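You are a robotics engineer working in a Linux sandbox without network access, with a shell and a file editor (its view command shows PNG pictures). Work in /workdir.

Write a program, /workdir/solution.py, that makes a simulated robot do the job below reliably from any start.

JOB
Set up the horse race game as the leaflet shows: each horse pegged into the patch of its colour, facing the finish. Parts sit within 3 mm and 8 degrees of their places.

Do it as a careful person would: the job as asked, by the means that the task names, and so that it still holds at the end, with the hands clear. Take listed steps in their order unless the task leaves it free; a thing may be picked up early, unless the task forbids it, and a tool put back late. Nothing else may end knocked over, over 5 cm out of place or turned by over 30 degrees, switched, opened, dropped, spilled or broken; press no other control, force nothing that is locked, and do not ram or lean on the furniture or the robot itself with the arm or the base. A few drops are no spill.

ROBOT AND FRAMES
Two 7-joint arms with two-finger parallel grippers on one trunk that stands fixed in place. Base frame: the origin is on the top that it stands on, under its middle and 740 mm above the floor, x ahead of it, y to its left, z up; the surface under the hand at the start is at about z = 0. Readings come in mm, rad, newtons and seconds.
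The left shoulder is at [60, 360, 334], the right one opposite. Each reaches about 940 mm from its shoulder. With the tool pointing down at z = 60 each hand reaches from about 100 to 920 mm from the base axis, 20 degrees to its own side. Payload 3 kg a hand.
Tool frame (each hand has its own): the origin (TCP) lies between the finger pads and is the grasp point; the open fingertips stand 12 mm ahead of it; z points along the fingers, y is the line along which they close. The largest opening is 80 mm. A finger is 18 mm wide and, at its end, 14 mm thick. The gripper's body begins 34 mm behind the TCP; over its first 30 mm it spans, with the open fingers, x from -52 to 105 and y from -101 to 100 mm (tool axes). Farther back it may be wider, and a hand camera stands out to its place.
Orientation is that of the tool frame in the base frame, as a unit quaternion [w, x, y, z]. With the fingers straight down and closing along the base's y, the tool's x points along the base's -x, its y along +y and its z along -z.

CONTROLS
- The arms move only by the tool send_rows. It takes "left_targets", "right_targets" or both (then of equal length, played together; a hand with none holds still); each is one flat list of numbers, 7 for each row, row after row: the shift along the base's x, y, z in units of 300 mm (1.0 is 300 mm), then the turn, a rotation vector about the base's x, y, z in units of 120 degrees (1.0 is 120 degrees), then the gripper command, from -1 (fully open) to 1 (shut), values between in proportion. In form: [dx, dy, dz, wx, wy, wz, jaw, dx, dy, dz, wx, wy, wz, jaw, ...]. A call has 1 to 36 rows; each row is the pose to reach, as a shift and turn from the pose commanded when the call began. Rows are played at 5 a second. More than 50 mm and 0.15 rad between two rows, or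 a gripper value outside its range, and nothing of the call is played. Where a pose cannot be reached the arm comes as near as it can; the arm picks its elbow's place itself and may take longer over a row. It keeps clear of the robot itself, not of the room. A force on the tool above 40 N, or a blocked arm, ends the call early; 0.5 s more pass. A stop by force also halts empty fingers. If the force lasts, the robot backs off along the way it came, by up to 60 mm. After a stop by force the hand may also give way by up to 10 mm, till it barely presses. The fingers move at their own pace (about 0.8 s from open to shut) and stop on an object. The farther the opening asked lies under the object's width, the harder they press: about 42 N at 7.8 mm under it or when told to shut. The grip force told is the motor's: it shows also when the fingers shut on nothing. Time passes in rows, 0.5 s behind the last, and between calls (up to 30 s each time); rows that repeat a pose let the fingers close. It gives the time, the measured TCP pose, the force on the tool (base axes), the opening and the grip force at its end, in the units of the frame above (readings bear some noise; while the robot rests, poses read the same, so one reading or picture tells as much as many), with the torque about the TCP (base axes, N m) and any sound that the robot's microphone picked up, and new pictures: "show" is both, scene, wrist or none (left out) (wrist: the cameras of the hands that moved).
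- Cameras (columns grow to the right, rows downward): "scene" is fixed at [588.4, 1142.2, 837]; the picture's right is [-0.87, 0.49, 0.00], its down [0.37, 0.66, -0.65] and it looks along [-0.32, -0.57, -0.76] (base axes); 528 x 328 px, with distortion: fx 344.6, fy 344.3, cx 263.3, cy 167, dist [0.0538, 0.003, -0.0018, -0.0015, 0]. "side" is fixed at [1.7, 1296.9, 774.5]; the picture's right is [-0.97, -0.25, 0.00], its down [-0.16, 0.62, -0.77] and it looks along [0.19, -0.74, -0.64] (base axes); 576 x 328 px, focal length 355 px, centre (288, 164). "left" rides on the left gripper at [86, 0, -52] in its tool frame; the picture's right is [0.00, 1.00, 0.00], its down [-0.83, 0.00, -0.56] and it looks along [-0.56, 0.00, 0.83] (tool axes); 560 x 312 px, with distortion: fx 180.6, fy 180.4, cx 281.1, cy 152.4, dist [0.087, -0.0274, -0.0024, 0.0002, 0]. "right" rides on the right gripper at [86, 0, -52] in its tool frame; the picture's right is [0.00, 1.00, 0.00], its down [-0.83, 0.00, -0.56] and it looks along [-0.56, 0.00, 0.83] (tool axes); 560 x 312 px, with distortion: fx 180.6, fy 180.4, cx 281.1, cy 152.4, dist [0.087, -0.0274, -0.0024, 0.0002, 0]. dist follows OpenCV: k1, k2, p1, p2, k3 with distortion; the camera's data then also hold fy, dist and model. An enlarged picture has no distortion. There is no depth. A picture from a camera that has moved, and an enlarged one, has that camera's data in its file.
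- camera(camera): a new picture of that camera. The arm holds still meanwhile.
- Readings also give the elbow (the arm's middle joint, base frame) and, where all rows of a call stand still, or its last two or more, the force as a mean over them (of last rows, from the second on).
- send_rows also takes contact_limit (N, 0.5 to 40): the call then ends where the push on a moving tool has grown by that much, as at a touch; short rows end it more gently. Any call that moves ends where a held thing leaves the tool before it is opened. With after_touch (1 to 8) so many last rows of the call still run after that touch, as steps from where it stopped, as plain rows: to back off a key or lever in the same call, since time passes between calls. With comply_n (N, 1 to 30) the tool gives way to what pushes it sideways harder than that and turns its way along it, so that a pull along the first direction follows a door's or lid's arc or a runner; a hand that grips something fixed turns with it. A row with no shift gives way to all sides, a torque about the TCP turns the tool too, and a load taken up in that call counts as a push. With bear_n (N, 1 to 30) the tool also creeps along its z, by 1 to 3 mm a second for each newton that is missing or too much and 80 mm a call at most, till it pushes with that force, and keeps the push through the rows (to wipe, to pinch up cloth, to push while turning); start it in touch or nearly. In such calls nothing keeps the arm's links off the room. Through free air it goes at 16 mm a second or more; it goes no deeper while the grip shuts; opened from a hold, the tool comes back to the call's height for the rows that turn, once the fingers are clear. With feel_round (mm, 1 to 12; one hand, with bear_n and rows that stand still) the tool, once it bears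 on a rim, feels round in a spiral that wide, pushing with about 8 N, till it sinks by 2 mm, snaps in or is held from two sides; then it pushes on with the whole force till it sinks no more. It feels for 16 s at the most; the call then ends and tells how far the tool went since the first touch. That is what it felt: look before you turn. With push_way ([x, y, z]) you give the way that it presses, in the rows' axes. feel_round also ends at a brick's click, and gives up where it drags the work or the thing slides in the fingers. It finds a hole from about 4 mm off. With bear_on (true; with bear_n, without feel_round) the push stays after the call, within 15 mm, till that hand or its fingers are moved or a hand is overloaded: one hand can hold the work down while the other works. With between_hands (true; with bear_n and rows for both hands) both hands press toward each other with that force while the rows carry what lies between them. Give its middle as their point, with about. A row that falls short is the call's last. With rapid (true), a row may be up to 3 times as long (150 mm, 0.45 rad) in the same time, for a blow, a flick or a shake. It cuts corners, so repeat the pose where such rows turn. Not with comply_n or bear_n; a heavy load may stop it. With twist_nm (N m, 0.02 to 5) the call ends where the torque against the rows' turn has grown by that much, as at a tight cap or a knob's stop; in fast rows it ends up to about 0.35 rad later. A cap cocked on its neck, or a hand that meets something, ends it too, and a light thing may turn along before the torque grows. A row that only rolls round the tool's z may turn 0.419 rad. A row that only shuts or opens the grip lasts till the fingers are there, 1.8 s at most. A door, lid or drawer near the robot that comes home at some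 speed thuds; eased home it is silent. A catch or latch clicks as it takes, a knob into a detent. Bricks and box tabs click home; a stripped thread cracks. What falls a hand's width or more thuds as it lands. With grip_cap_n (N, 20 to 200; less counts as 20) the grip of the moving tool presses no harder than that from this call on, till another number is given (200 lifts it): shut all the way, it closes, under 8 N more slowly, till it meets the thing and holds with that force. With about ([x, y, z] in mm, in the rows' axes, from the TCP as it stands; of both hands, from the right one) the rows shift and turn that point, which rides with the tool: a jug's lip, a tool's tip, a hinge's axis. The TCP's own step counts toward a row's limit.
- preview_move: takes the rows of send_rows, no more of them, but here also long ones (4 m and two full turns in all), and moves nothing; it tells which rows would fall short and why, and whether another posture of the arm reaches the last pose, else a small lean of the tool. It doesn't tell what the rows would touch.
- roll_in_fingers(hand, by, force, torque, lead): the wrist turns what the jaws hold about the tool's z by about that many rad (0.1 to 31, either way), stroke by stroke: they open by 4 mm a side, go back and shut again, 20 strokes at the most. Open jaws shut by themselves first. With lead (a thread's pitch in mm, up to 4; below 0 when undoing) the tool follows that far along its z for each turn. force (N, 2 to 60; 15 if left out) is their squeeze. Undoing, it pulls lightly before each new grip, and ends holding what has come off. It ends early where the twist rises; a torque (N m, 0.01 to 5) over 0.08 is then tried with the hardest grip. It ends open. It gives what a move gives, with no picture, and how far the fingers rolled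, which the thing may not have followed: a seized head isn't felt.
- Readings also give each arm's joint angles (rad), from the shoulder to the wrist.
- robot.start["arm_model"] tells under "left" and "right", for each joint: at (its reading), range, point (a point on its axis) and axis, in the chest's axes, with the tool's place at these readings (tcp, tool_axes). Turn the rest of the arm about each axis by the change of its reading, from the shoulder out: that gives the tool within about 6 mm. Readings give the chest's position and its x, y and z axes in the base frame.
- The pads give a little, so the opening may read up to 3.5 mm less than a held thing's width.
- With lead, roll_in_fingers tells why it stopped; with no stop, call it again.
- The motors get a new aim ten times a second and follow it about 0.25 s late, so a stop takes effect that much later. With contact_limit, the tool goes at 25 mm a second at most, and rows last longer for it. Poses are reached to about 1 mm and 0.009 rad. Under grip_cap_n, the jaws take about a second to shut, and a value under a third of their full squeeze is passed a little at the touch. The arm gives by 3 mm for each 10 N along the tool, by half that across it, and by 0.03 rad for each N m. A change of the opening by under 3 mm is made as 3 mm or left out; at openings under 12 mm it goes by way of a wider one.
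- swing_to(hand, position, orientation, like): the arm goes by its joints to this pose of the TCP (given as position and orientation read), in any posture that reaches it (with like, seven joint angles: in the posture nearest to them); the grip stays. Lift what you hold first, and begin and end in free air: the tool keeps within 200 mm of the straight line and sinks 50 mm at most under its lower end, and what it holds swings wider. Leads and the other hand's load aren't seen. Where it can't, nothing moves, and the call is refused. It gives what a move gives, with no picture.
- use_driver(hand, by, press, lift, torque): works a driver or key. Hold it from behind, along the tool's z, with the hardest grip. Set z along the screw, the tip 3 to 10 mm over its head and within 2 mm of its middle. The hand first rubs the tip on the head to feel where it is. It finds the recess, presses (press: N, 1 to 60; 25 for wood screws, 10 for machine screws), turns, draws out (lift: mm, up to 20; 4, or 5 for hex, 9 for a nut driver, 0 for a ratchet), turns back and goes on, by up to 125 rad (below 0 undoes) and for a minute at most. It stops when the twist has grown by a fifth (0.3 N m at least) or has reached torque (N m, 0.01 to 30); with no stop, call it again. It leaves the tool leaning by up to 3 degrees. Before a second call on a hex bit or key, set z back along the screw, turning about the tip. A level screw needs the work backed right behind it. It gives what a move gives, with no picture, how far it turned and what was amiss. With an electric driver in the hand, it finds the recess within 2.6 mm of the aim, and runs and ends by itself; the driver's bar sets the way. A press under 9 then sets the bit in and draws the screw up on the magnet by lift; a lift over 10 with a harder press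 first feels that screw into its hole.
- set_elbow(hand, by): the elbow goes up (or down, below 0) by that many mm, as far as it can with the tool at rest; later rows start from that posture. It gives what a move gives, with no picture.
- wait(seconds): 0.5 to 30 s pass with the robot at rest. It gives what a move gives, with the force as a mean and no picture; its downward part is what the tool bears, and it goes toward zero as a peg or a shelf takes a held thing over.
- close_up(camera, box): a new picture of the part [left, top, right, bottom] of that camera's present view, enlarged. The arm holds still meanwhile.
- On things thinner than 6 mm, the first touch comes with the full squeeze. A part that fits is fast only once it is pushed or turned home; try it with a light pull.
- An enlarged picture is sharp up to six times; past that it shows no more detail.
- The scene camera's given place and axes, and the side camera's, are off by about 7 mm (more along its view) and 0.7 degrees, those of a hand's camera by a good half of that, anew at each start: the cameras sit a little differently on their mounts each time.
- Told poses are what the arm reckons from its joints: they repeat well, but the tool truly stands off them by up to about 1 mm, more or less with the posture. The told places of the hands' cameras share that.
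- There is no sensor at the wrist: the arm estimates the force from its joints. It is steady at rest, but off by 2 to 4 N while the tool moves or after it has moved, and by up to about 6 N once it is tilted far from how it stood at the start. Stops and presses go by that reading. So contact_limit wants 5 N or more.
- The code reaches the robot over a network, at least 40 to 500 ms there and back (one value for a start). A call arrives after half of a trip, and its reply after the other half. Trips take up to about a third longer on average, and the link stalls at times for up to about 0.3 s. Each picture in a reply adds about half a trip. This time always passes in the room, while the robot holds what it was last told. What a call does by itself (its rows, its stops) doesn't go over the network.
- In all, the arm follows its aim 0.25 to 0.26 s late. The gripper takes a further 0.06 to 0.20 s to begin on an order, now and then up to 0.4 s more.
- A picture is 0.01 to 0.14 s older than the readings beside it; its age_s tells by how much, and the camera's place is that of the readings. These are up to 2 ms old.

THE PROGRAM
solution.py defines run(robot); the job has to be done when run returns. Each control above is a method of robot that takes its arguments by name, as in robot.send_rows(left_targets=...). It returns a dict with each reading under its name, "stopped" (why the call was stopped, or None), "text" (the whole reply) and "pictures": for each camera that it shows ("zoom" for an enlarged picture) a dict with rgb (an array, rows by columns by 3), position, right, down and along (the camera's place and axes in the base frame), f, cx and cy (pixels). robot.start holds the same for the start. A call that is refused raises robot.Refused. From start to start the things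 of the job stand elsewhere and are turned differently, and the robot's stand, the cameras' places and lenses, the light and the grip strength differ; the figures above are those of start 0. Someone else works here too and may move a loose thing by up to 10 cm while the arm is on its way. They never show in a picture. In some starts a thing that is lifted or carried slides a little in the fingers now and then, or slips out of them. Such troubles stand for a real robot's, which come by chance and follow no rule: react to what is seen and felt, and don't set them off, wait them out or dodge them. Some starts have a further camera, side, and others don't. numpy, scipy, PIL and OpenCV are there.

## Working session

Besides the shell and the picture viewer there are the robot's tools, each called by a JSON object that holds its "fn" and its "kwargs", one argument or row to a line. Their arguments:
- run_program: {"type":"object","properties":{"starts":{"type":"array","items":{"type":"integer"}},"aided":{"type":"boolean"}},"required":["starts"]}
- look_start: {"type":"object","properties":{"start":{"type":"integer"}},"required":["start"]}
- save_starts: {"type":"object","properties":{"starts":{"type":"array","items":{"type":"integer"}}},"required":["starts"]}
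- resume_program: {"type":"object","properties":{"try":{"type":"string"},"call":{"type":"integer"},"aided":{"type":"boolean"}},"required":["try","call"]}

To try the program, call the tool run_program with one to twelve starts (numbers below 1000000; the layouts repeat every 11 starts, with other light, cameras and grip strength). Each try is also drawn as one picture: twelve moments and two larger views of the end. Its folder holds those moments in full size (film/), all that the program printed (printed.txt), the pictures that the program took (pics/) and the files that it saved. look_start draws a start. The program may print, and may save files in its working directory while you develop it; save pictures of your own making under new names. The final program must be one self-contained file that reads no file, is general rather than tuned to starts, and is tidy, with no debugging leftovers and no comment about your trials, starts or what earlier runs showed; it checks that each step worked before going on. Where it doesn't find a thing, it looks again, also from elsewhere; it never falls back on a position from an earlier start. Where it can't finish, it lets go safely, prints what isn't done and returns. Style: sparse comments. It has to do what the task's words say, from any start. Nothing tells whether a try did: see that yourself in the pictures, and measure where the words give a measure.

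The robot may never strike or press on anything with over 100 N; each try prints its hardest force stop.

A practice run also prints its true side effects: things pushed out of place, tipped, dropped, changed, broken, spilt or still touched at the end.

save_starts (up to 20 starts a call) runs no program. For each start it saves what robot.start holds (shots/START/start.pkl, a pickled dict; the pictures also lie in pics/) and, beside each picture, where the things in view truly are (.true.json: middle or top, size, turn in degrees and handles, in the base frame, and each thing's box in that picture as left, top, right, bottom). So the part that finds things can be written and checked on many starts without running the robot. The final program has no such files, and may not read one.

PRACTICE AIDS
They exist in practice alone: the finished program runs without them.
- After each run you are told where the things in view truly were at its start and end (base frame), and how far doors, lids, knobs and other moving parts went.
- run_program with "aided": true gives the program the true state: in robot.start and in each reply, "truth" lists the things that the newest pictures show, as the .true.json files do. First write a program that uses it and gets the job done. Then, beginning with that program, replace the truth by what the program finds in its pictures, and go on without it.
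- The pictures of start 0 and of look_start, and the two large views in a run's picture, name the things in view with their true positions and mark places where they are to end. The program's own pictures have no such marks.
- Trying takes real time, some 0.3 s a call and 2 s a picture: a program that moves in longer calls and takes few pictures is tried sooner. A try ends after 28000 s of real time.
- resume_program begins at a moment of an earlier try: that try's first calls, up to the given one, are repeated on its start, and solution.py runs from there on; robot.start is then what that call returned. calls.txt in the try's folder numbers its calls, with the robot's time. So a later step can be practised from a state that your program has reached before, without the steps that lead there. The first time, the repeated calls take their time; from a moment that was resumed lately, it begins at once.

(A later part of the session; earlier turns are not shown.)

```bash
cd /workdir; cat src/b_shapes.py src/b2_models.py
```

```text
# ---------------------------------------------------------------- shapes

# Edge rows: centre, tangent, the two face normals, rounding radius, role, polarity.
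CREASE, SMOOTH, PAINT = range(3)
Piece = namedtuple("Piece", "edges skin colour contains")
X_AXIS, Y_AXIS, Z_AXIS = np.eye(3)
ROUND = 24


def edge_rows(centres, tangent, first, second, radius=0.0, role=CREASE, polarity=0):
    columns = [np.broadcast_to(v, centres.shape) for v in (centres, tangent, first, second)]
    return np.hstack(columns + [np.broadcast_to(v, len(centres))[:, None] for v in (radius, role, polarity)])


def between(a, b, step):
    count = max(1, round(np.linalg.norm(b - a) / step))
    return a + (b - a) * (np.arange(count)[:, None] + .5) / count


def prism(outline, half, colour, rounding=0.0, step=1.6, y=0.0):
    """An anticlockwise outline in x and z, drawn out along y."""
    outline = np.array(outline, float)
    corners = np.c_[outline[:, 0], np.full(len(outline), y), outline[:, 1]]
    sides = unit(np.roll(corners, -1, 0) - corners)
    normals = np.cross(Y_AXIS, sides)
    edges, skin = [], []
    for a, b, side, normal, before in zip(corners, np.roll(corners, -1, 0), sides, normals, np.roll(normals, 1, 0)):
        rim = between(a, b, step)
        for face in (Y_AXIS, -Y_AXIS):
            edges.append(edge_rows(rim + face * (half - rounding) - normal * rounding, side, normal, face, rounding))
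        if before @ side < 0:
            across = between(a - half * Y_AXIS, a + half * Y_AXIS, step) - (normal + before) * rounding
            edges.append(edge_rows(across, Y_AXIS, normal, before, rounding, CREASE if normal @ before < .85 else SMOOTH))
        wall = (rim[:, None] + between(-half * Y_AXIS, half * Y_AXIS, step)).reshape(-1, 3)
        skin.append(np.hstack([wall, np.broadcast_to(normal, wall.shape)]))

    def contains(X):
        inside = np.zeros(X.shape[:-1], bool)
        for (x0, z0), (x1, z1) in zip(outline, np.roll(outline, -1, 0)):
            if z0 != z1:
                inside ^= ((z0 > X[..., 2]) != (z1 > X[..., 2])) & (X[..., 0] < x0 + (X[..., 2] - z0) * (x1 - x0) / (z1 - z0))
        return inside & (np.abs(X[..., 1] - y) < half)

    lo, hi = corners.min(0), corners.max(0)
    sheet = lattice(np.arange(lo[0] + step / 2, hi[0], step), [y], np.arange(lo[2] + step / 2, hi[2], step))
    sheet = sheet[contains(sheet)]
    skin += [np.hstack([sheet + face * half, np.broadcast_to(face, sheet.shape)]) for face in (Y_AXIS, -Y_AXIS)]
    return Piece(np.vstack(edges), np.vstack(skin), colour, contains)


def slab(x0, x1, z0, z1, half, colour, rounding=0.0, step=1.6):
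    return prism([(x0, z0), (x1, z0), (x1, z1), (x0, z1)], half, colour, rounding, step)


def lathe(profile, colour, x=0.0, step=1.6):
    """A profile of radius and height, from the bottom up, turned about z."""
    profile, origin = np.array(profile, float), x * X_AXIS
    slopes = unit(np.diff(profile, axis=0))

    def around(radial, height, angles):
        return np.c_[radial * np.cos(angles), radial * np.sin(angles), np.full(len(angles), height)]

    def circle(radius):
        return np.linspace(0, 2 * np.pi, max(6, round(2 * np.pi * radius / step)), endpoint=False)

    edges, skin, sectors = [], [], np.arange(8) * np.pi / 4
    for i, (a, b, (dr, dz)) in enumerate(zip(profile, profile[1:], slopes)):
        for r, z in between(a, b, step):
            skin.append(np.hstack([origin + around(r, z, circle(r)), around(dz, -dr, circle(r))]))
            if dz > .4:
                centres = np.tile(origin + (z + r * dr / dz) * Z_AXIS, (8, 1))
                edges.append(edge_rows(centres, around(dr, dz, sectors), around(dz, -dr, sectors - np.pi / 8),
                                       around(dz, -dr, sectors + np.pi / 8), r / dz, SMOOTH))
        er, ez = slopes[i - 1]
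        if i and er * dz - ez * dr > 0:
            angles = circle(a[0])
            edges.append(edge_rows(origin + around(*a, angles), around(1, 0, angles + np.pi / 2), around(dz, -dr, angles),
                                   around(ez, -er, angles), 0, CREASE if er * dr + ez * dz < .85 else SMOOTH))
    solid = prism(profile, 1, colour).contains

    def contains(X):
        radius = np.hypot(X[..., 0] - x, X[..., 1]) + 1e-3
        return solid(np.stack([radius, 0 * radius, X[..., 2]], -1))

    return Piece(np.vstack(edges), np.vstack(skin), colour, contains)


def stroke(a, b, normal, polarity=0, step=2.5):
    a, b = np.array(a, float), np.array(b, float)
    return edge_rows(between(a, b, step), unit(b - a), normal, normal, 0, PAINT, polarity)


def ring(centre, radius, count, upright=False):
    angles = np.linspace(0, 2 * np.pi, count, endpoint=False)
    out = np.c_[np.cos(angles), np.sin(angles), 0 * angles]
    normal = out if upright else Z_AXIS
    return edge_rows(centre + radius * out, np.cross(Z_AXIS, out), normal, normal, 0, PAINT)


class Shape:
    """Edges and coloured skin of a thing in its own frame, which has x along it and z up from its seat.

    Stances are the tilts at which it can rest, each with the range of headings worth trying.
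    Turns is in how many headings it looks alike.
    """

    def __init__(self, pieces, stances, marks=(), paint=None, boxes=None, convex=False, turns=1):
        self.stances, self.is_round = stances, turns == ROUND
        self.symmetries = np.array([turn("z", 360 * k / turns) for k in range(turns)])
        self.edges = np.vstack([p.edges for p in pieces] + list(marks))
        skin = np.vstack([p.skin for p in pieces])
        colours = np.concatenate([np.full(len(p.skin), p.colour, dtype="U8") for p in pieces])
        outer = ~np.any([p.contains(skin[:, :3] + .3 * skin[:, 3:]) for p in pieces], 0)
        self.skin, self.normals, self.colours = skin[outer, :3], skin[outer, 3:], colours[outer]
        if paint:
            paint(self.skin, self.normals, self.colours)
        self.lo, self.hi = self.skin.min(0), self.skin.max(0)
        self.centre, self.size = (self.lo + self.hi) / 2, np.linalg.norm(self.hi - self.lo)
        self.boxes = boxes or [Box(self.lo, self.hi)]
        self.hull = np.vstack([box.skin(max(9, self.size / 25)) for box in self.boxes])
        self.filled = None
        if not convex:
            axes = [np.arange(lo - .75, hi + 1, .5) for lo, hi in zip(self.lo, self.hi)]
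            cells = lattice(*axes).reshape(*map(len, axes), 3)
            self.filled = np.any([p.contains(cells) for p in pieces], 0)

    def corners(self, T=EYE, margin=0):
        return apply(T, lattice(*zip(self.lo - margin, self.hi + margin)))

    def offset(self, first, second):
        """How far the shape's ends lie apart between two poses."""
        ends = self.corners() * [not self.is_round, 0, 1]
        return np.linalg.norm(apply(first @ self.symmetries, ends) - apply(second, ends), axis=-1).max(1).min()

    def shades(self, X, eye):
        """Which points the shape itself hides from the eye."""
        if self.filled is None:
            return np.zeros(len(X), bool)
        ray = unit(eye - X) + 1e-9
        depth = np.maximum((self.lo - X) / ray, (self.hi - X) / ray).min(1).clip(0)
        steps = X[:, None] + ray[:, None] * (depth[:, None] * np.linspace(0, 1, 28) ** 1.5)[..., None]
        cells = np.clip((steps - self.lo + 1) * 2, 0, np.array(self.filled.shape) - 1).astype(int)
        return self.filled[cells[..., 0], cells[..., 1], cells[..., 2]].any(1)

    def lines(self, eye):
        """Edges turned to the eye: points, tangents, outward normals, whether each is a sure one, and polarity."""
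        centre, tangent, first, second = (self.edges[:, i:i + 3] for i in (0, 3, 6, 9))
        radius, role, polarity = self.edges[:, 12:].T
        ray = unit(eye - centre - unit(first + second) * radius[:, None])
        a, b = dot(first, ray), dot(second, ray)
        contour = a * b < 0
        outward = unit(np.where(contour[:, None], first * np.abs(b)[:, None] + second * np.abs(a)[:, None], first + second))
        shown = contour | ((role != SMOOTH) & (np.minimum(a, b) > .12))
        points = centre + outward * radius[:, None]
        return points[shown], tangent[shown], outward[shown], (contour | (role == PAINT))[shown], polarity[shown]


PATCHES = {"yellow": (-132, 18), "blue": (-68, 54), "red": (-132, 90),
           "black": (-68, -90), "orange": (-132, -54), "purple": (-68, -18)}
BOARD_HEIGHT, BLOCK_HEIGHT, PEG, POST_HEIGHT = 22, 20, 10, 76
HORSE_OUTLINE = [
    (-28.7, 29.8), (-31, 27.9), (-24.9, 24.7), (-18, 25.9), (-17.6, 22.8), (-19.7, 18.9), (-24.3, 17.3),
    (-30.4, 11.9), (-28.6, 9.9), (-23.3, 14), (-18.1, 14.8), (-14.4, 16.5), (-14.8, 14), (-18.4, 11.8), (-21.4, 6),
    (-18.4, 6), (-16.2, 9.7), (-10.6, 12.3), (-7.4, 17.8), (-2, 16.6), (4.9, 16.7), (9.2, 13.4), (12.1, 11),
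    (7.3, 7.7), (8.2, 6), (10.4, 6), (16.2, 10.4), (13.2, 15.9), (18.8, 15.4), (28.6, 9.2), (29.8, 11.6),
    (19.7, 19), (14.4, 20.4), (15, 24.1), (18.1, 29.1), (21.1, 29.1), (25.6, 25.3), (29.3, 24.7), (31, 27.2),
    (27.6, 32.2), (24.2, 35.9), (23.4, 40), (21.2, 37.2), (16.2, 37.9), (17.3, 35.9), (11.6, 35.9), (13.1, 34.1),
    (7.5, 32.4), (4.4, 29.1), (-3.2, 27.7), (-10.4, 29.7), (-15.6, 29.1), (-19.2, 31), (-24.3, 31.6), (-29.7, 35.8)]


def peg(x=0.0):
    return lathe([(0, -PEG), (1.5, -PEG), (3, 1.5 - PEG), (3, 0), (0, 0)], "wood", x)


def horse_shape():
    label = [(-6, 17), (6, 17), (6, 27), (-6, 27)]
    marks = [stroke((a[0], 5 * s, a[1]), (b[0], 5 * s, b[1]), s * Y_AXIS, 0, 1.6)
             for s in (1, -1) for a, b in zip(label, label[1:] + label[:1])]

    def paint(X, normals, colours):
        colours[(np.abs(normals[:, 1]) > .5) & (np.abs(X[:, 0]) < 6.5) & (np.abs(X[:, 2] - 22) < 5.5)] = ""

    boxes = [Box((-31, -5, 9), (31, 5, 36)), Box((12, -5, 36), (26, 5, 40)), Box((-25, -6.5, 0), (25, 6.5, 9)),
             Box((-19, -3, -PEG), (19, 3, 0))]
    pieces = [prism(HORSE_OUTLINE, 5, "own"), slab(-25, 25, 0, 6, 6.5, "wood", .8), peg(-16), peg(16)]
    return Shape(pieces, {0: 360, 93: 360, -93: 360}, marks, paint, boxes)


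def fence_shape():
    posts = [slab(x - 5, x + 5, 0, 30, 5, "own", .8, 2) for x in (-48, 0, 48)]
    rails = [slab(-56, 56, z, z + 7, 4, "own", .8, 2) for z in (8.5, 21.5)]
    boxes = [Box((-56, -5, 8), (56, 5, 30))] + [Box((x - 5, -5, z), (x + 5, 5, 8)) for x, z in ((-48, -PEG), (0, 0), (48, -PEG))]
    return Shape(posts + rails + [peg(-48), peg(48)], {0: 180, 90: 360}, boxes=boxes, turns=2)


def cup_shape():
    profile = [(0, 0), (11, 0), (11, 4.5), (4, 7), (4, 15), (11, 22), (13, 40), (11.5, 40), (9.7, 23), (0, 19)]
    boxes = [Box((-12, -12, 18), (12, 12, 40)), Box((-10, -10, 0), (10, 10, 6)), Box((-3, -3, -PEG), (3, 3, 18))]
    return Shape([lathe(profile, "own"), peg()], {0: 0, 87: 360, 180: 0}, boxes=boxes, turns=ROUND)


def post_shape():
    bands, top = np.linspace(14.6, 70.6, 6), POST_HEIGHT
    shaft = lathe([(0, 0), (9, 0), (9, 4), (7, 6), (7, top), (0, top)], "white")
    tip = lathe([(0, top), (3, top), (3, top + 8.5), (1.5, top + PEG), (0, top + PEG)], "wood")

    def paint(X, normals, colours):
        colours[np.searchsorted(bands, X[:, 2]) % 2 == 1] = "own"

    boxes = [Box((-7, -7, 0), (7, 7, top)), Box((-3, -3, -PEG), (3, 3, top + PEG))]
    marks = [ring(z * Z_AXIS, 7, 24, upright=True) for z in bands]
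    return Shape([shaft, tip, peg()], {0: 0, 91.6: 360}, marks, paint, boxes, turns=ROUND)


def beam_shape():
    def paint(X, normals, colours):
        colours[(np.abs(normals[:, 1]) > .5) & (np.abs(X[:, 0]) < 64)] = ""

    return Shape([slab(-134, 134, 0, 26, 8, "own", 1.2, 2)], {0: 180, 90: 180}, paint=paint, convex=True, turns=2)


def block_shape(length, width):
    return Shape([slab(-length / 2, length / 2, -BLOCK_HEIGHT, 0, width / 2, "own", 1.5, 4)], {0: 180}, convex=True, turns=2)


def leaflet_shape():
    """The lowest strip of the sheet with its two pictures; the boxes take in the whole stand."""
    lean = turn("y", -62)
    outline = apply(lean, np.array([(0, 0, -3), (100, 0, -3), (100, 0, 0), (0, 0, 0.)]))[:, ::2]
    pictures = [[(16, -56), (84, -56), (84, -146), (16, -146)], [(15, 130), (56, 152), (73, 84), (43, 50)]]
    marks = [stroke(*apply(lean, np.c_[[a, b], [0, 0]]), lean[:3, 2])
             for corners in pictures for a, b in zip(corners, corners[1:] + corners[:1])]

    def paint(X, normals, colours):
        sheet = X @ lean[:3, :2]
        for corners in pictures:
            colours[[cv2.pointPolygonTest(np.float32(corners), tuple(point), False) > 0 for point in sheet]] = "own"

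    boxes = [Box((0, -210, -3), (300, 210, 0), lean), Box((0, -210, 0), (193, 210, 4)), Box((70, -210, 0), (193, 210, 125))]
    return Shape([prism(outline, 210, "", 0, 4)], {0: 40}, marks, paint, boxes, convex=True)


def board_shape():
    holes = ([(x, y) for x in range(-148, 77, 32) for y in range(-90, 91, 36)]
             + [(x, y) for x in (-152, -56, -24, 72, 116) for y in (-122, 122)] + [(158, 18)])
    marks = [ring(np.array([x, y, 0]), 3.6, 10) for x, y in holes]
    for y, s in itertools.product(range(-108, 109, 36), (1, -1)):
        marks.append(stroke((-175, y + .8 * s, 0), (102, y + .8 * s, 0), Z_AXIS, s, 6))
    for (x, y), s in itertools.product(PATCHES.values(), (1, -1)):
        marks.append(stroke((x - 24, y + 14 * s, 0), (x + 24, y + 14 * s, 0), Z_AXIS, 0, 4))
        marks.append(stroke((x + 28 * s, y - 10, 0), (x + 28 * s, y + 10, 0), Z_AXIS))
    marks += [stroke((x, -108, 0), (x, 108, 0), Z_AXIS, 0, 4) for x in (104, 116, 128)]
    marks += [stroke((104, y, 0), (128, y, 0), Z_AXIS, 0, 6) for y in range(-108, 109, 12)]

    def paint(X, normals, colours):
        top = normals[:, 2] > .5
        colours[top] = "green"
        track = top & (X[:, 0] < 128) & (np.abs(X[:, 1]) < 108)
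        chequer = np.where(((X[track, 0] - 104) // 12 + X[track, 1] // 12) % 2, "black", "white")
        colours[track] = np.where(X[track, 0] > 104, chequer, "own")
        for colour, centre in PATCHES.items():
            colours[top & (np.abs(X[:, :2] - centre) < (26, 12)).all(1)] = colour

    return Shape([slab(-180, 180, -BOARD_HEIGHT, 0, 136, "", 1.5, 4)], {0: 360}, marks, paint, convex=True)


BOARD, LEAFLET, BLOCKS = board_shape(), leaflet_shape(), (block_shape(175, 210), block_shape(130, 240))
HORSE, FENCE, CUP, POST, BEAM = horse_shape(), fence_shape(), cup_shape(), post_shape(), beam_shape()
PEG_REACH = {HORSE: 16, FENCE: 48, CUP: 0, POST: 0, BEAM: 122}

# The leaflet's steps: each part with its pose on the board, whose x points to the finish.
SLOTS = ([(f"{colour} horse", shift(*patch)) for colour, patch in PATCHES.items()]
         + [("fence", shift(x, y)) for y in (122, -122) for x in (-104, 24)] + [("cup", shift(158, 18))]
         + [("post", shift(116, y)) for y in (122, -122)] + [("beam", shift(116, 0, POST_HEIGHT) @ turn("z", 90))])
```

```bash
cd /workdir; cat src/d_vision.py src/d2_matching.py src/g_finding.py
```

```text
# ---------------------------------------------------------------- seeing

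def colour_cast(rgb):
    """The camera's gain for each colour, from the grey things that fill most of a picture."""
    tone = np.log(rgb.reshape(-1, 3)[::7] + 1.0)
    tone = tone[(tone.min(1) > 3.7) & (tone.max(1) < 5.45)]
    tone, cast = tone - tone.mean(1, keepdims=True), np.zeros(3)
    for radius in (.25, .12, .06):
        cast = np.median(np.vstack([tone[np.linalg.norm(tone - cast, axis=1) < radius], cast]), 0)
    return np.exp(cast).astype(np.float32)


class View:
    def __init__(self, picture, cast=1, mount=EYE, blockers=()):
        axes = np.column_stack([picture[k] for k in ("right", "down", "along")])
        self.told = pose(Rotation.from_matrix(axes).as_matrix(), picture["position"])
        self.tool, self.blockers = self.told @ inv(CAMERA), list(blockers)
        self.f, self.principal = picture["f"], np.array([picture["cx"], picture["cy"]])
        self.size = np.array(picture["rgb"].shape[1::-1])
        self.rgb = cv2.GaussianBlur(picture["rgb"].astype(np.float32) / cast, (0, 0), .7)
        tone = np.log(self.rgb + 14)
        grey = tone.mean(2, keepdims=True)
        self.tone = grey + 2 * (tone - grey)
        self.remount(mount)

    def remount(self, mount):
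        self.T = self.told @ mount
        self.eye = self.T[:3, 3]

    def project(self, X):
        d = (X - self.eye) @ self.T[:3, :3]
        return d[..., :2] / np.maximum(d[..., 2:], 1e-3) * self.f + self.principal

    def shows(self, X, blockers=()):
        uv = self.project(X)
        inside = ((uv > 2) & (uv < self.size - 3)).all(-1)
        inside[inside] = ~hidden(self.blockers + list(blockers), X[inside], self.eye)
        return inside

    def sample(self, image, uv):
        uv = np.clip(uv, -1, 2000).astype(np.float32)
        return cv2.remap(image, uv[..., 0], uv[..., 1], cv2.INTER_LINEAR, borderMode=cv2.BORDER_REPLICATE)


def visible_lines(shape, T, view, blockers, most):
    eye = apply(inv(T), view.eye)
    lines = shape.lines(eye)
    keep = np.flatnonzero(view.shows(apply(T, lines[0] + .5 * lines[2]), blockers))
    keep = keep[np.linspace(0, len(keep) - 1, min(len(keep), most)).astype(int)]
    keep = keep[~shape.shades(lines[0][keep] + .55 * lines[2][keep], eye)]
    return [column[keep] for column in lines]


def probe_lines(lines, T, view, spread):
    """Searches across each edge: its direction, its offset in mm, its weight and how well it is borne out."""
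    X, tangent, _, _, polarity = lines
    across = unit(np.cross(tangent, X - apply(inv(T), view.eye)))
    uv = view.project(apply(T, X))
    normal = unit(view.project(apply(T, X + .1 * tangent)) - uv)[:, ::-1] * [1, -1]
    scale = dot(view.project(apply(T, X + .1 * across)) - uv, normal) * 10
    normal, scale = normal * np.sign(scale)[:, None], np.abs(scale) + 1e-6
    sigma = np.maximum(spread * scale, .8)
    pitch = np.maximum(.8, sigma / 3.2)[:, None]
    steps = np.arange(-10, 11) * pitch
    profile = view.sample(view.tone, uv[:, None] + steps[..., None] * normal[:, None])
    change = profile[:, 2:] - profile[:, :-2]
    strength = np.where(polarity[:, None] != 0, (-polarity[:, None] * change.mean(2)).clip(0), np.sqrt((change ** 2).mean(2)))
    before, peak, after = strength[:, :-2], strength[:, 1:-1], strength[:, 2:]
    is_peak = (peak > before) & (peak >= after)
    offset = is_peak * (steps[:, 2:-2] + pitch * .5 * (before - after) / np.minimum(before - 2 * peak + after, -1e-6))
    weight = is_peak * peak ** 2 / (peak ** 2 + .01) * np.exp(-.5 * (offset / sigma[:, None]) ** 2)
    support = weight.max(1)
    weight = weight ** 2 * np.sqrt(peak)
    return across, dot(weight, offset) / (weight.sum(1) + 1e-9) / scale, support * (spread * scale / sigma) ** 2, support


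def on_level(shape, T, give=.02):
    """The slack of a thing that rests on a level top."""
    return 30, 30, give, give / 3, give / 3, .02 if shape.is_round and abs(T[2, 2]) > .9 else 30


def refine(shape, T, views, slack, axes=None, spreads=(2.5, 1.5, .8, .4), blockers=(), most=500):
    """Fits the shape's edges to the pictures: its pose, and how well the edges, those of its ends too, are borne out.

    Slack is how far (mm, degrees) it may leave T along the axes.
    """
    base = pose(np.eye(3) if axes is None else axes[:3, :3], apply(T, shape.centre))
    stiffness = np.diag(1 / (np.array(slack) * np.repeat([1, np.pi / 180], 3)) ** 2)
    change, start = np.zeros(6), inv(base) @ T
    for spread in spreads:
        lines = [visible_lines(shape, T, view, blockers, most) for view in views]
        seen = [(found, view) for found, view in zip(lines, views) if len(found[0]) > 5]
        for _ in range(3):
            normal, pull, local = stiffness.copy(), -stiffness @ change, inv(base) @ T
            for found, view in seen:
                across, offset, weight, _ = probe_lines(found, T, view, spread)
                across = across @ local[:3, :3].T
                slope = np.hstack([across, np.cross(apply(local, found[0]) - change[:3], across)])
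                weight = weight * np.where(found[3], 1, .5) / (2 * spread) ** 2
                normal += slope.T * weight @ slope
                pull += slope.T * weight @ offset
            change += 1.3 * np.linalg.solve(normal, pull)
            T = base @ twist(change) @ start
    probes = [np.column_stack(probe_lines(found, T, view, .4))[found[3]] for found, view in seen]
    lengthwise, support = np.vstack(probes + [np.zeros((8, 6))])[:, [0, 5]].T
    return T, min(support.mean(), .3 + (support @ lengthwise ** 2 + 1) / (lengthwise @ lengthwise + 1))


def calibrate(views, board, give):
    """The camera's true place on its hand and the board's pose, which may shift by give; None if the pictures don't tell."""
    fits = [refine(BOARD, board, [view], [30] * 6, spreads=(6, 4, 2.5, 1.5, .8, .4, .4), most=900) for view in views]
    pairs = [(view, T) for view, (T, support) in zip(views, fits) if support > .5]
    corners = lattice((-70, 70), (-60, 60), (0,))
    leeway = np.array([4, 4, 4, .008, .008, .008, give, give, .5, .001, .001, give / 300])

    def misfit(v):
        true = apply(board @ twist(v[6:]), corners)
        gaps = [apply(view.told @ twist(v[:6]) @ inv(view.told) @ T, corners) - true for view, T in pairs]
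        return np.append(gaps, v / leeway)

    if len(pairs) < (2 if give > 1 else 1):
        return None
    v = least_squares(misfit, np.zeros(12), loss="soft_l1").x
    return twist(v[:6]), board @ twist(v[6:])


# ---------------------------------------------------------------- finding things by their colours

# Hue and its tolerance in degrees, least and most saturation.
HUES = {"red": (1, 10, .38, 2), "orange": (21.5, 5.5, .56, 2), "wood": (33, 6, .27, .72), "yellow": (43.5, 6, .56, 2),
        "gold": (39, 10, .62, 2), "green": (128, 25, .2, 2), "blue": (222, 16, .33, 2), "purple": (273, 20, .22, 2)}
PLAN_LEVEL, UNSEEN = 20, .25


def ramp(value, start, end):
    return np.clip((value - start) / (end - start), 0, 1)


def disc(radius):
    return cv2.getStructuringElement(cv2.MORPH_ELLIPSE, (2 * int(max(1, round(radius))) + 1,) * 2)


def grain(image, scale):
    """Edges as a field of vectors at twice their angle, so that a dark and a light side count alike."""
    image = image.reshape(*image.shape[:2], -1)
    slope = (np.gradient(image, axis=0) + 1j * np.gradient(image, axis=1)) ** 2
    field = slope.mean(2) / (np.abs(slope).mean(2) + scale ** 2)
    return np.dstack([field.real, field.imag]).astype(np.float32)


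class Plan:
    """A picture laid flat on a level plane, as a map for each colour."""

    def __init__(self, view, lo, hi, step, blockers=(), known=()):
        self.view, self.lo, self.step, self.known, self.maps = view, np.array(lo, float), step, known, {}
        xs, ys = (np.arange(a, b, step) for a, b in zip(lo, hi))
        X = lattice(xs, ys, [PLAN_LEVEL]).reshape(len(xs), len(ys), 3)
        uv = view.project(X)
        self.rgb = view.sample(view.rgb, uv)
        self.hue, self.saturation, self.value = cv2.split(cv2.cvtColor(self.rgb, cv2.COLOR_RGB2HSV))
        ground = view.eye + (X[::2, ::2] - view.eye) * (view.eye[2] - 4) / (view.eye[2] - PLAN_LEVEL)
        self.seen = cv2.resize(view.shows(ground, blockers).astype(np.float32), self.hue.shape[::-1])
        self.grain = grain(view.sample(view.tone, uv), .07) * self.seen[..., None]

    def cells(self, X):
        eye = self.view.eye
        flat = eye + (X - eye) * ((eye[2] - PLAN_LEVEL) / np.maximum(eye[2] - X[..., 2:], 20))
        return np.rint((flat[..., :2] - self.lo) / self.step).astype(int)

    def likeness(self, colour):
        if colour in HUES:
            hue, tolerance, least, most = HUES[colour]
            off = (self.hue - hue + 180) % 360 - 180
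            return (np.exp(-np.abs(off / tolerance) ** 3 / 2) * ramp(self.saturation, least - .1, least + .1)
                    * ramp(self.saturation, most + .08, most - .08) * ramp(self.value, 15, 35))
        level = self.rgb[..., 1].clip(0, 255)
        ground = cv2.medianBlur(level.astype(np.uint8), int(75 / self.step) | 1)
        contrast = (level + 5) / (ground + 5.0)
        return (ramp(contrast, 1.12, 1.45) if colour == "white" else ramp(contrast, .72, .48)) * ramp(self.saturation, .38, .24)

    def map(self, colour):
        """How like the colour each cell is, leaving out what the known things account for."""
        if colour not in self.maps:
            taken = np.zeros(self.hue.shape, np.uint8)
            for thing in self.known:
                cells = self.cells(apply(thing.T, thing.shape.skin[thing.colours == colour]))
                cells = cells[((cells >= 0) & (cells < taken.shape)).all(1)]
                taken[cells[:, 0], cells[:, 1]] = 1
            taken = cv2.dilate(taken, disc(6 / self.step))
            self.maps[colour] = (self.likeness(colour) * (1 - taken) * self.seen).astype(np.float32)
        return self.maps[colour]

    def cut(self, image, corner, size):
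        offset = np.float32([[1, 0, -corner[1]], [0, 1, -corner[0]]])
        return cv2.warpAffine(image, offset, (int(size[1]), int(size[0])), flags=cv2.INTER_NEAREST)

    def scores(self, thing, T, reach):
        """How well the thing's colours and its outline fit, for each shift of T by up to reach cells."""
        shape, eye = thing.shape, apply(inv(T), self.view.eye)
        front = np.flatnonzero(shape.normals @ (eye - shape.centre) > 0)
        front = front[np.argsort(shape.skin[front] @ (eye - shape.centre))]
        cells, border = self.cells(apply(T, shape.skin[front])), 3
        corner = cells.min(0) - border
        cells, size = cells - corner, cells.max(0) - corner + border + 1
        nearest = np.full(size, -1)
        nearest[cells[:, 0], cells[:, 1]] = front
        body = cv2.morphologyEx((nearest >= 0).astype(np.float32), cv2.MORPH_CLOSE, disc(1))
        surround, palette = cv2.dilate(body, disc(border)) - body, thing.palette[nearest]
        weight = (nearest >= 0) * (palette >= 0) * (.25 + (shape.normals[nearest] @ T[2, :3]).clip(0))
        outline = grain(cv2.GaussianBlur(body, (3, 3), 0), .4)
        window = corner - reach, size + 2 * reach
        colours, unseen = 0, UNSEEN * (1 - self.cut(self.seen, *window))
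        for index, colour in enumerate(thing.shades):
            stencil = weight * (palette == index) / (weight.sum() + 1e-6) - (colour == thing.colour) * .6 * surround / surround.sum()
            colours += cv2.matchTemplate(self.cut(self.map(colour), *window) + unseen, stencil.astype(np.float32), cv2.TM_CCORR)
        edges = cv2.matchTemplate(self.cut(self.grain, *window), outline, cv2.TM_CCORR)
        return np.array([colours, edges / np.linalg.norm(outline, axis=2).sum()])

    def worth(self, centre, radius):
        """How much the picture tells of a place: the share that it shows, times its sharpness there."""
        cells = int(radius / self.step) + 1
        share = self.cut(self.seen, self.cells(centre) - cells, (2 * cells, 2 * cells)).mean()
        return share * min(2.5, self.view.f / np.linalg.norm(centre - self.view.eye))

    def peaks(self, thing):
        """Spots where the thing's colour stands out in a streak of about its size."""
        _, width, length = np.sort(thing.shape.hi - thing.shape.lo) / (2 * self.step)
        image = cv2.resize(self.map(thing.colour), None, fx=.5, fy=.5, interpolation=cv2.INTER_AREA)
        half, blur, best = int(max(.5 * length, 1.2 * width)) + 2, width / 6 + .5, 0
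        u, v = np.mgrid[-half:half + 1, -half:half + 1]
        for a in np.linspace(0, np.pi, int(4 + .6 * length / blur), endpoint=False):
            along, across = u * np.cos(a) + v * np.sin(a), v * np.cos(a) - u * np.sin(a)
            middle, flanks = (np.exp(-((np.abs(across) - aside) / blur) ** 2 / 2) * (np.abs(along) < .42 * length)
                              for aside in (0, .75 * width + 1.5))
            kernel = middle / middle.sum() - flanks / flanks.sum()
            best = np.maximum(best, cv2.filter2D(image, -1, kernel, borderType=cv2.BORDER_CONSTANT))
        cells = np.argwhere((best == cv2.dilate(best, np.ones((7, 7)))) & (best > .07))
        return [(best[tuple(cell)], self.lo + (2 * cell + .5) * self.step) for cell in cells]


Find = namedtuple("Find", "score T")


def resting_poses(shape, floors):
    """The ways in which a shape may rest on floors at these heights, with its middle over the origin."""
    poses = []
    for tilt, period in shape.stances.items():
        T = turn("x", tilt) @ shift(*-shape.centre)
        T = shift(z=-apply(T, shape.skin)[:, 2].min()) @ T
        heights = floors + [floor - PEG for floor in floors if floor and not tilt and shape is not BEAM]
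        count = max(1, round(period / min(15, 4.5 + 600 / shape.size)))
        poses += [shift(z=z) @ turn("z", period * (k / count - .5)) @ T for z in heights for k in range(count)]
    return poses


def telling(plans, shape, centre, count):
    """The plans that tell most about a place, with their weights."""
    ranked = sorted(((plan.worth(centre, shape.size / 3), plan) for plan in plans), key=lambda pair: -pair[0])
    used = [pair for pair in ranked[:count] if pair[0] > .3 * ranked[0][0]]
    return [(worth / sum(worth for worth, _ in used), plan) for worth, plan in used]


def is_borne(shape, T, floors):
    """Whether a thing at T rests on the table or on one of the floors, without being sunk into one."""
    X = apply(T, shape.hull)
    gap = clearance(floors, X)
    return gap[shape.hull[:, 2] > -.5].min() > -3.5 and (X[:, 2].min() < 3 or gap[X[:, 2] < X[:, 2].min() + 1].min() < 1.5)


def match(thing, plans, eye, spot, floors):
    """Poses at which the thing's colours fit round a spot seen from eye, the best first."""
    shape, step, centre = thing.shape, plans[0].step, np.append(spot, PLAN_LEVEL)
    used, reach, found = telling(plans, shape, centre, 2), int(max(20, .2 * shape.size) / step), []
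    heights = {round(box.centre[2] + box.extent[2]) for box in floors if box.distance(centre) < .6 * shape.size}
    for T in resting_poses(shape, [0] + sorted(heights)[-1:]) if used else ():
        rise = (apply(T, shape.centre)[2] - PLAN_LEVEL) / (eye[2] - PLAN_LEVEL)
        T = shift(*spot + (eye[:2] - spot) * rise) @ T
        scores = sum(weight * np.tensordot([.5, 1.2], plan.scores(thing, T, reach), 1) for weight, plan in used)
        best = np.array(np.unravel_index(scores.argmax(), scores.shape))
        found.append((scores.max(), shift(*(best - reach) * step) @ T))
    found.sort(key=lambda pair: -pair[0])
    return [pair for pair in found[:40] if not floors or is_borne(shape, pair[1], floors)]


def judge(thing, T, plans, blockers):
    """Fits the thing to the pictures from T on, and tells how well its edges and colours are borne out."""
    shape, edges, colours = thing.shape, 0, 0
    used = telling(plans, shape, apply(T, shape.centre), 3)
    spreads = [spread for spread in (6, 4, 2.5, 1.5, .8) if spread <= 1.5 * plans[0].step]
    T, _ = refine(shape, T, [plan.view for _, plan in used], on_level(shape, T), None, spreads, blockers, 250)
    for weight, plan in used:
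        own, support = refine(shape, T, [plan.view], (1, 1, .5, .5, .5, 1), None, (.7, .4), blockers, 300)
        edges += weight * support
        colours += weight * plan.scores(thing, own, 1)[0].max()
    return Find(edges + .5 * colours, own if len(used) == 1 else T)


def search(thing, plans, floors=(), blockers=(), spots=5):
    """Where the thing may be, the likeliest place first."""
    shape, tried, rough = thing.shape, [], []
    for plan in plans:
        plan.maps.pop(thing.colour, None)
    peaks = sorted(((*peak, plan.view.eye) for plan in plans for peak in plan.peaks(thing)), key=lambda peak: -peak[0])
    for strength, spot, eye in peaks:
        if len(tried) < spots and strength > .25 * peaks[0][0] and all(np.linalg.norm(spot - other) > max(16, .16 * shape.size) for other in tried):
            tried.append(spot)
            rough += match(thing, plans, eye, spot, floors)[:10]
    rough.sort(key=lambda pair: -pair[0])
    corners, starts = shape.corners(), []
    for score, T in rough:
        gaps = [np.abs(apply(T, corners) - apply(other, corners)).max() for other in starts]
        if score > .45 * rough[0][0] and min(gaps, default=99) > 8 and sum(np.linalg.norm(apply(T - other, shape.centre)) < 30 for other in starts) < 4:
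            starts.append(T)
    return sorted((judge(thing, T, plans, blockers) for T in starts[:4 + spots]), key=lambda find: -find.score)
```

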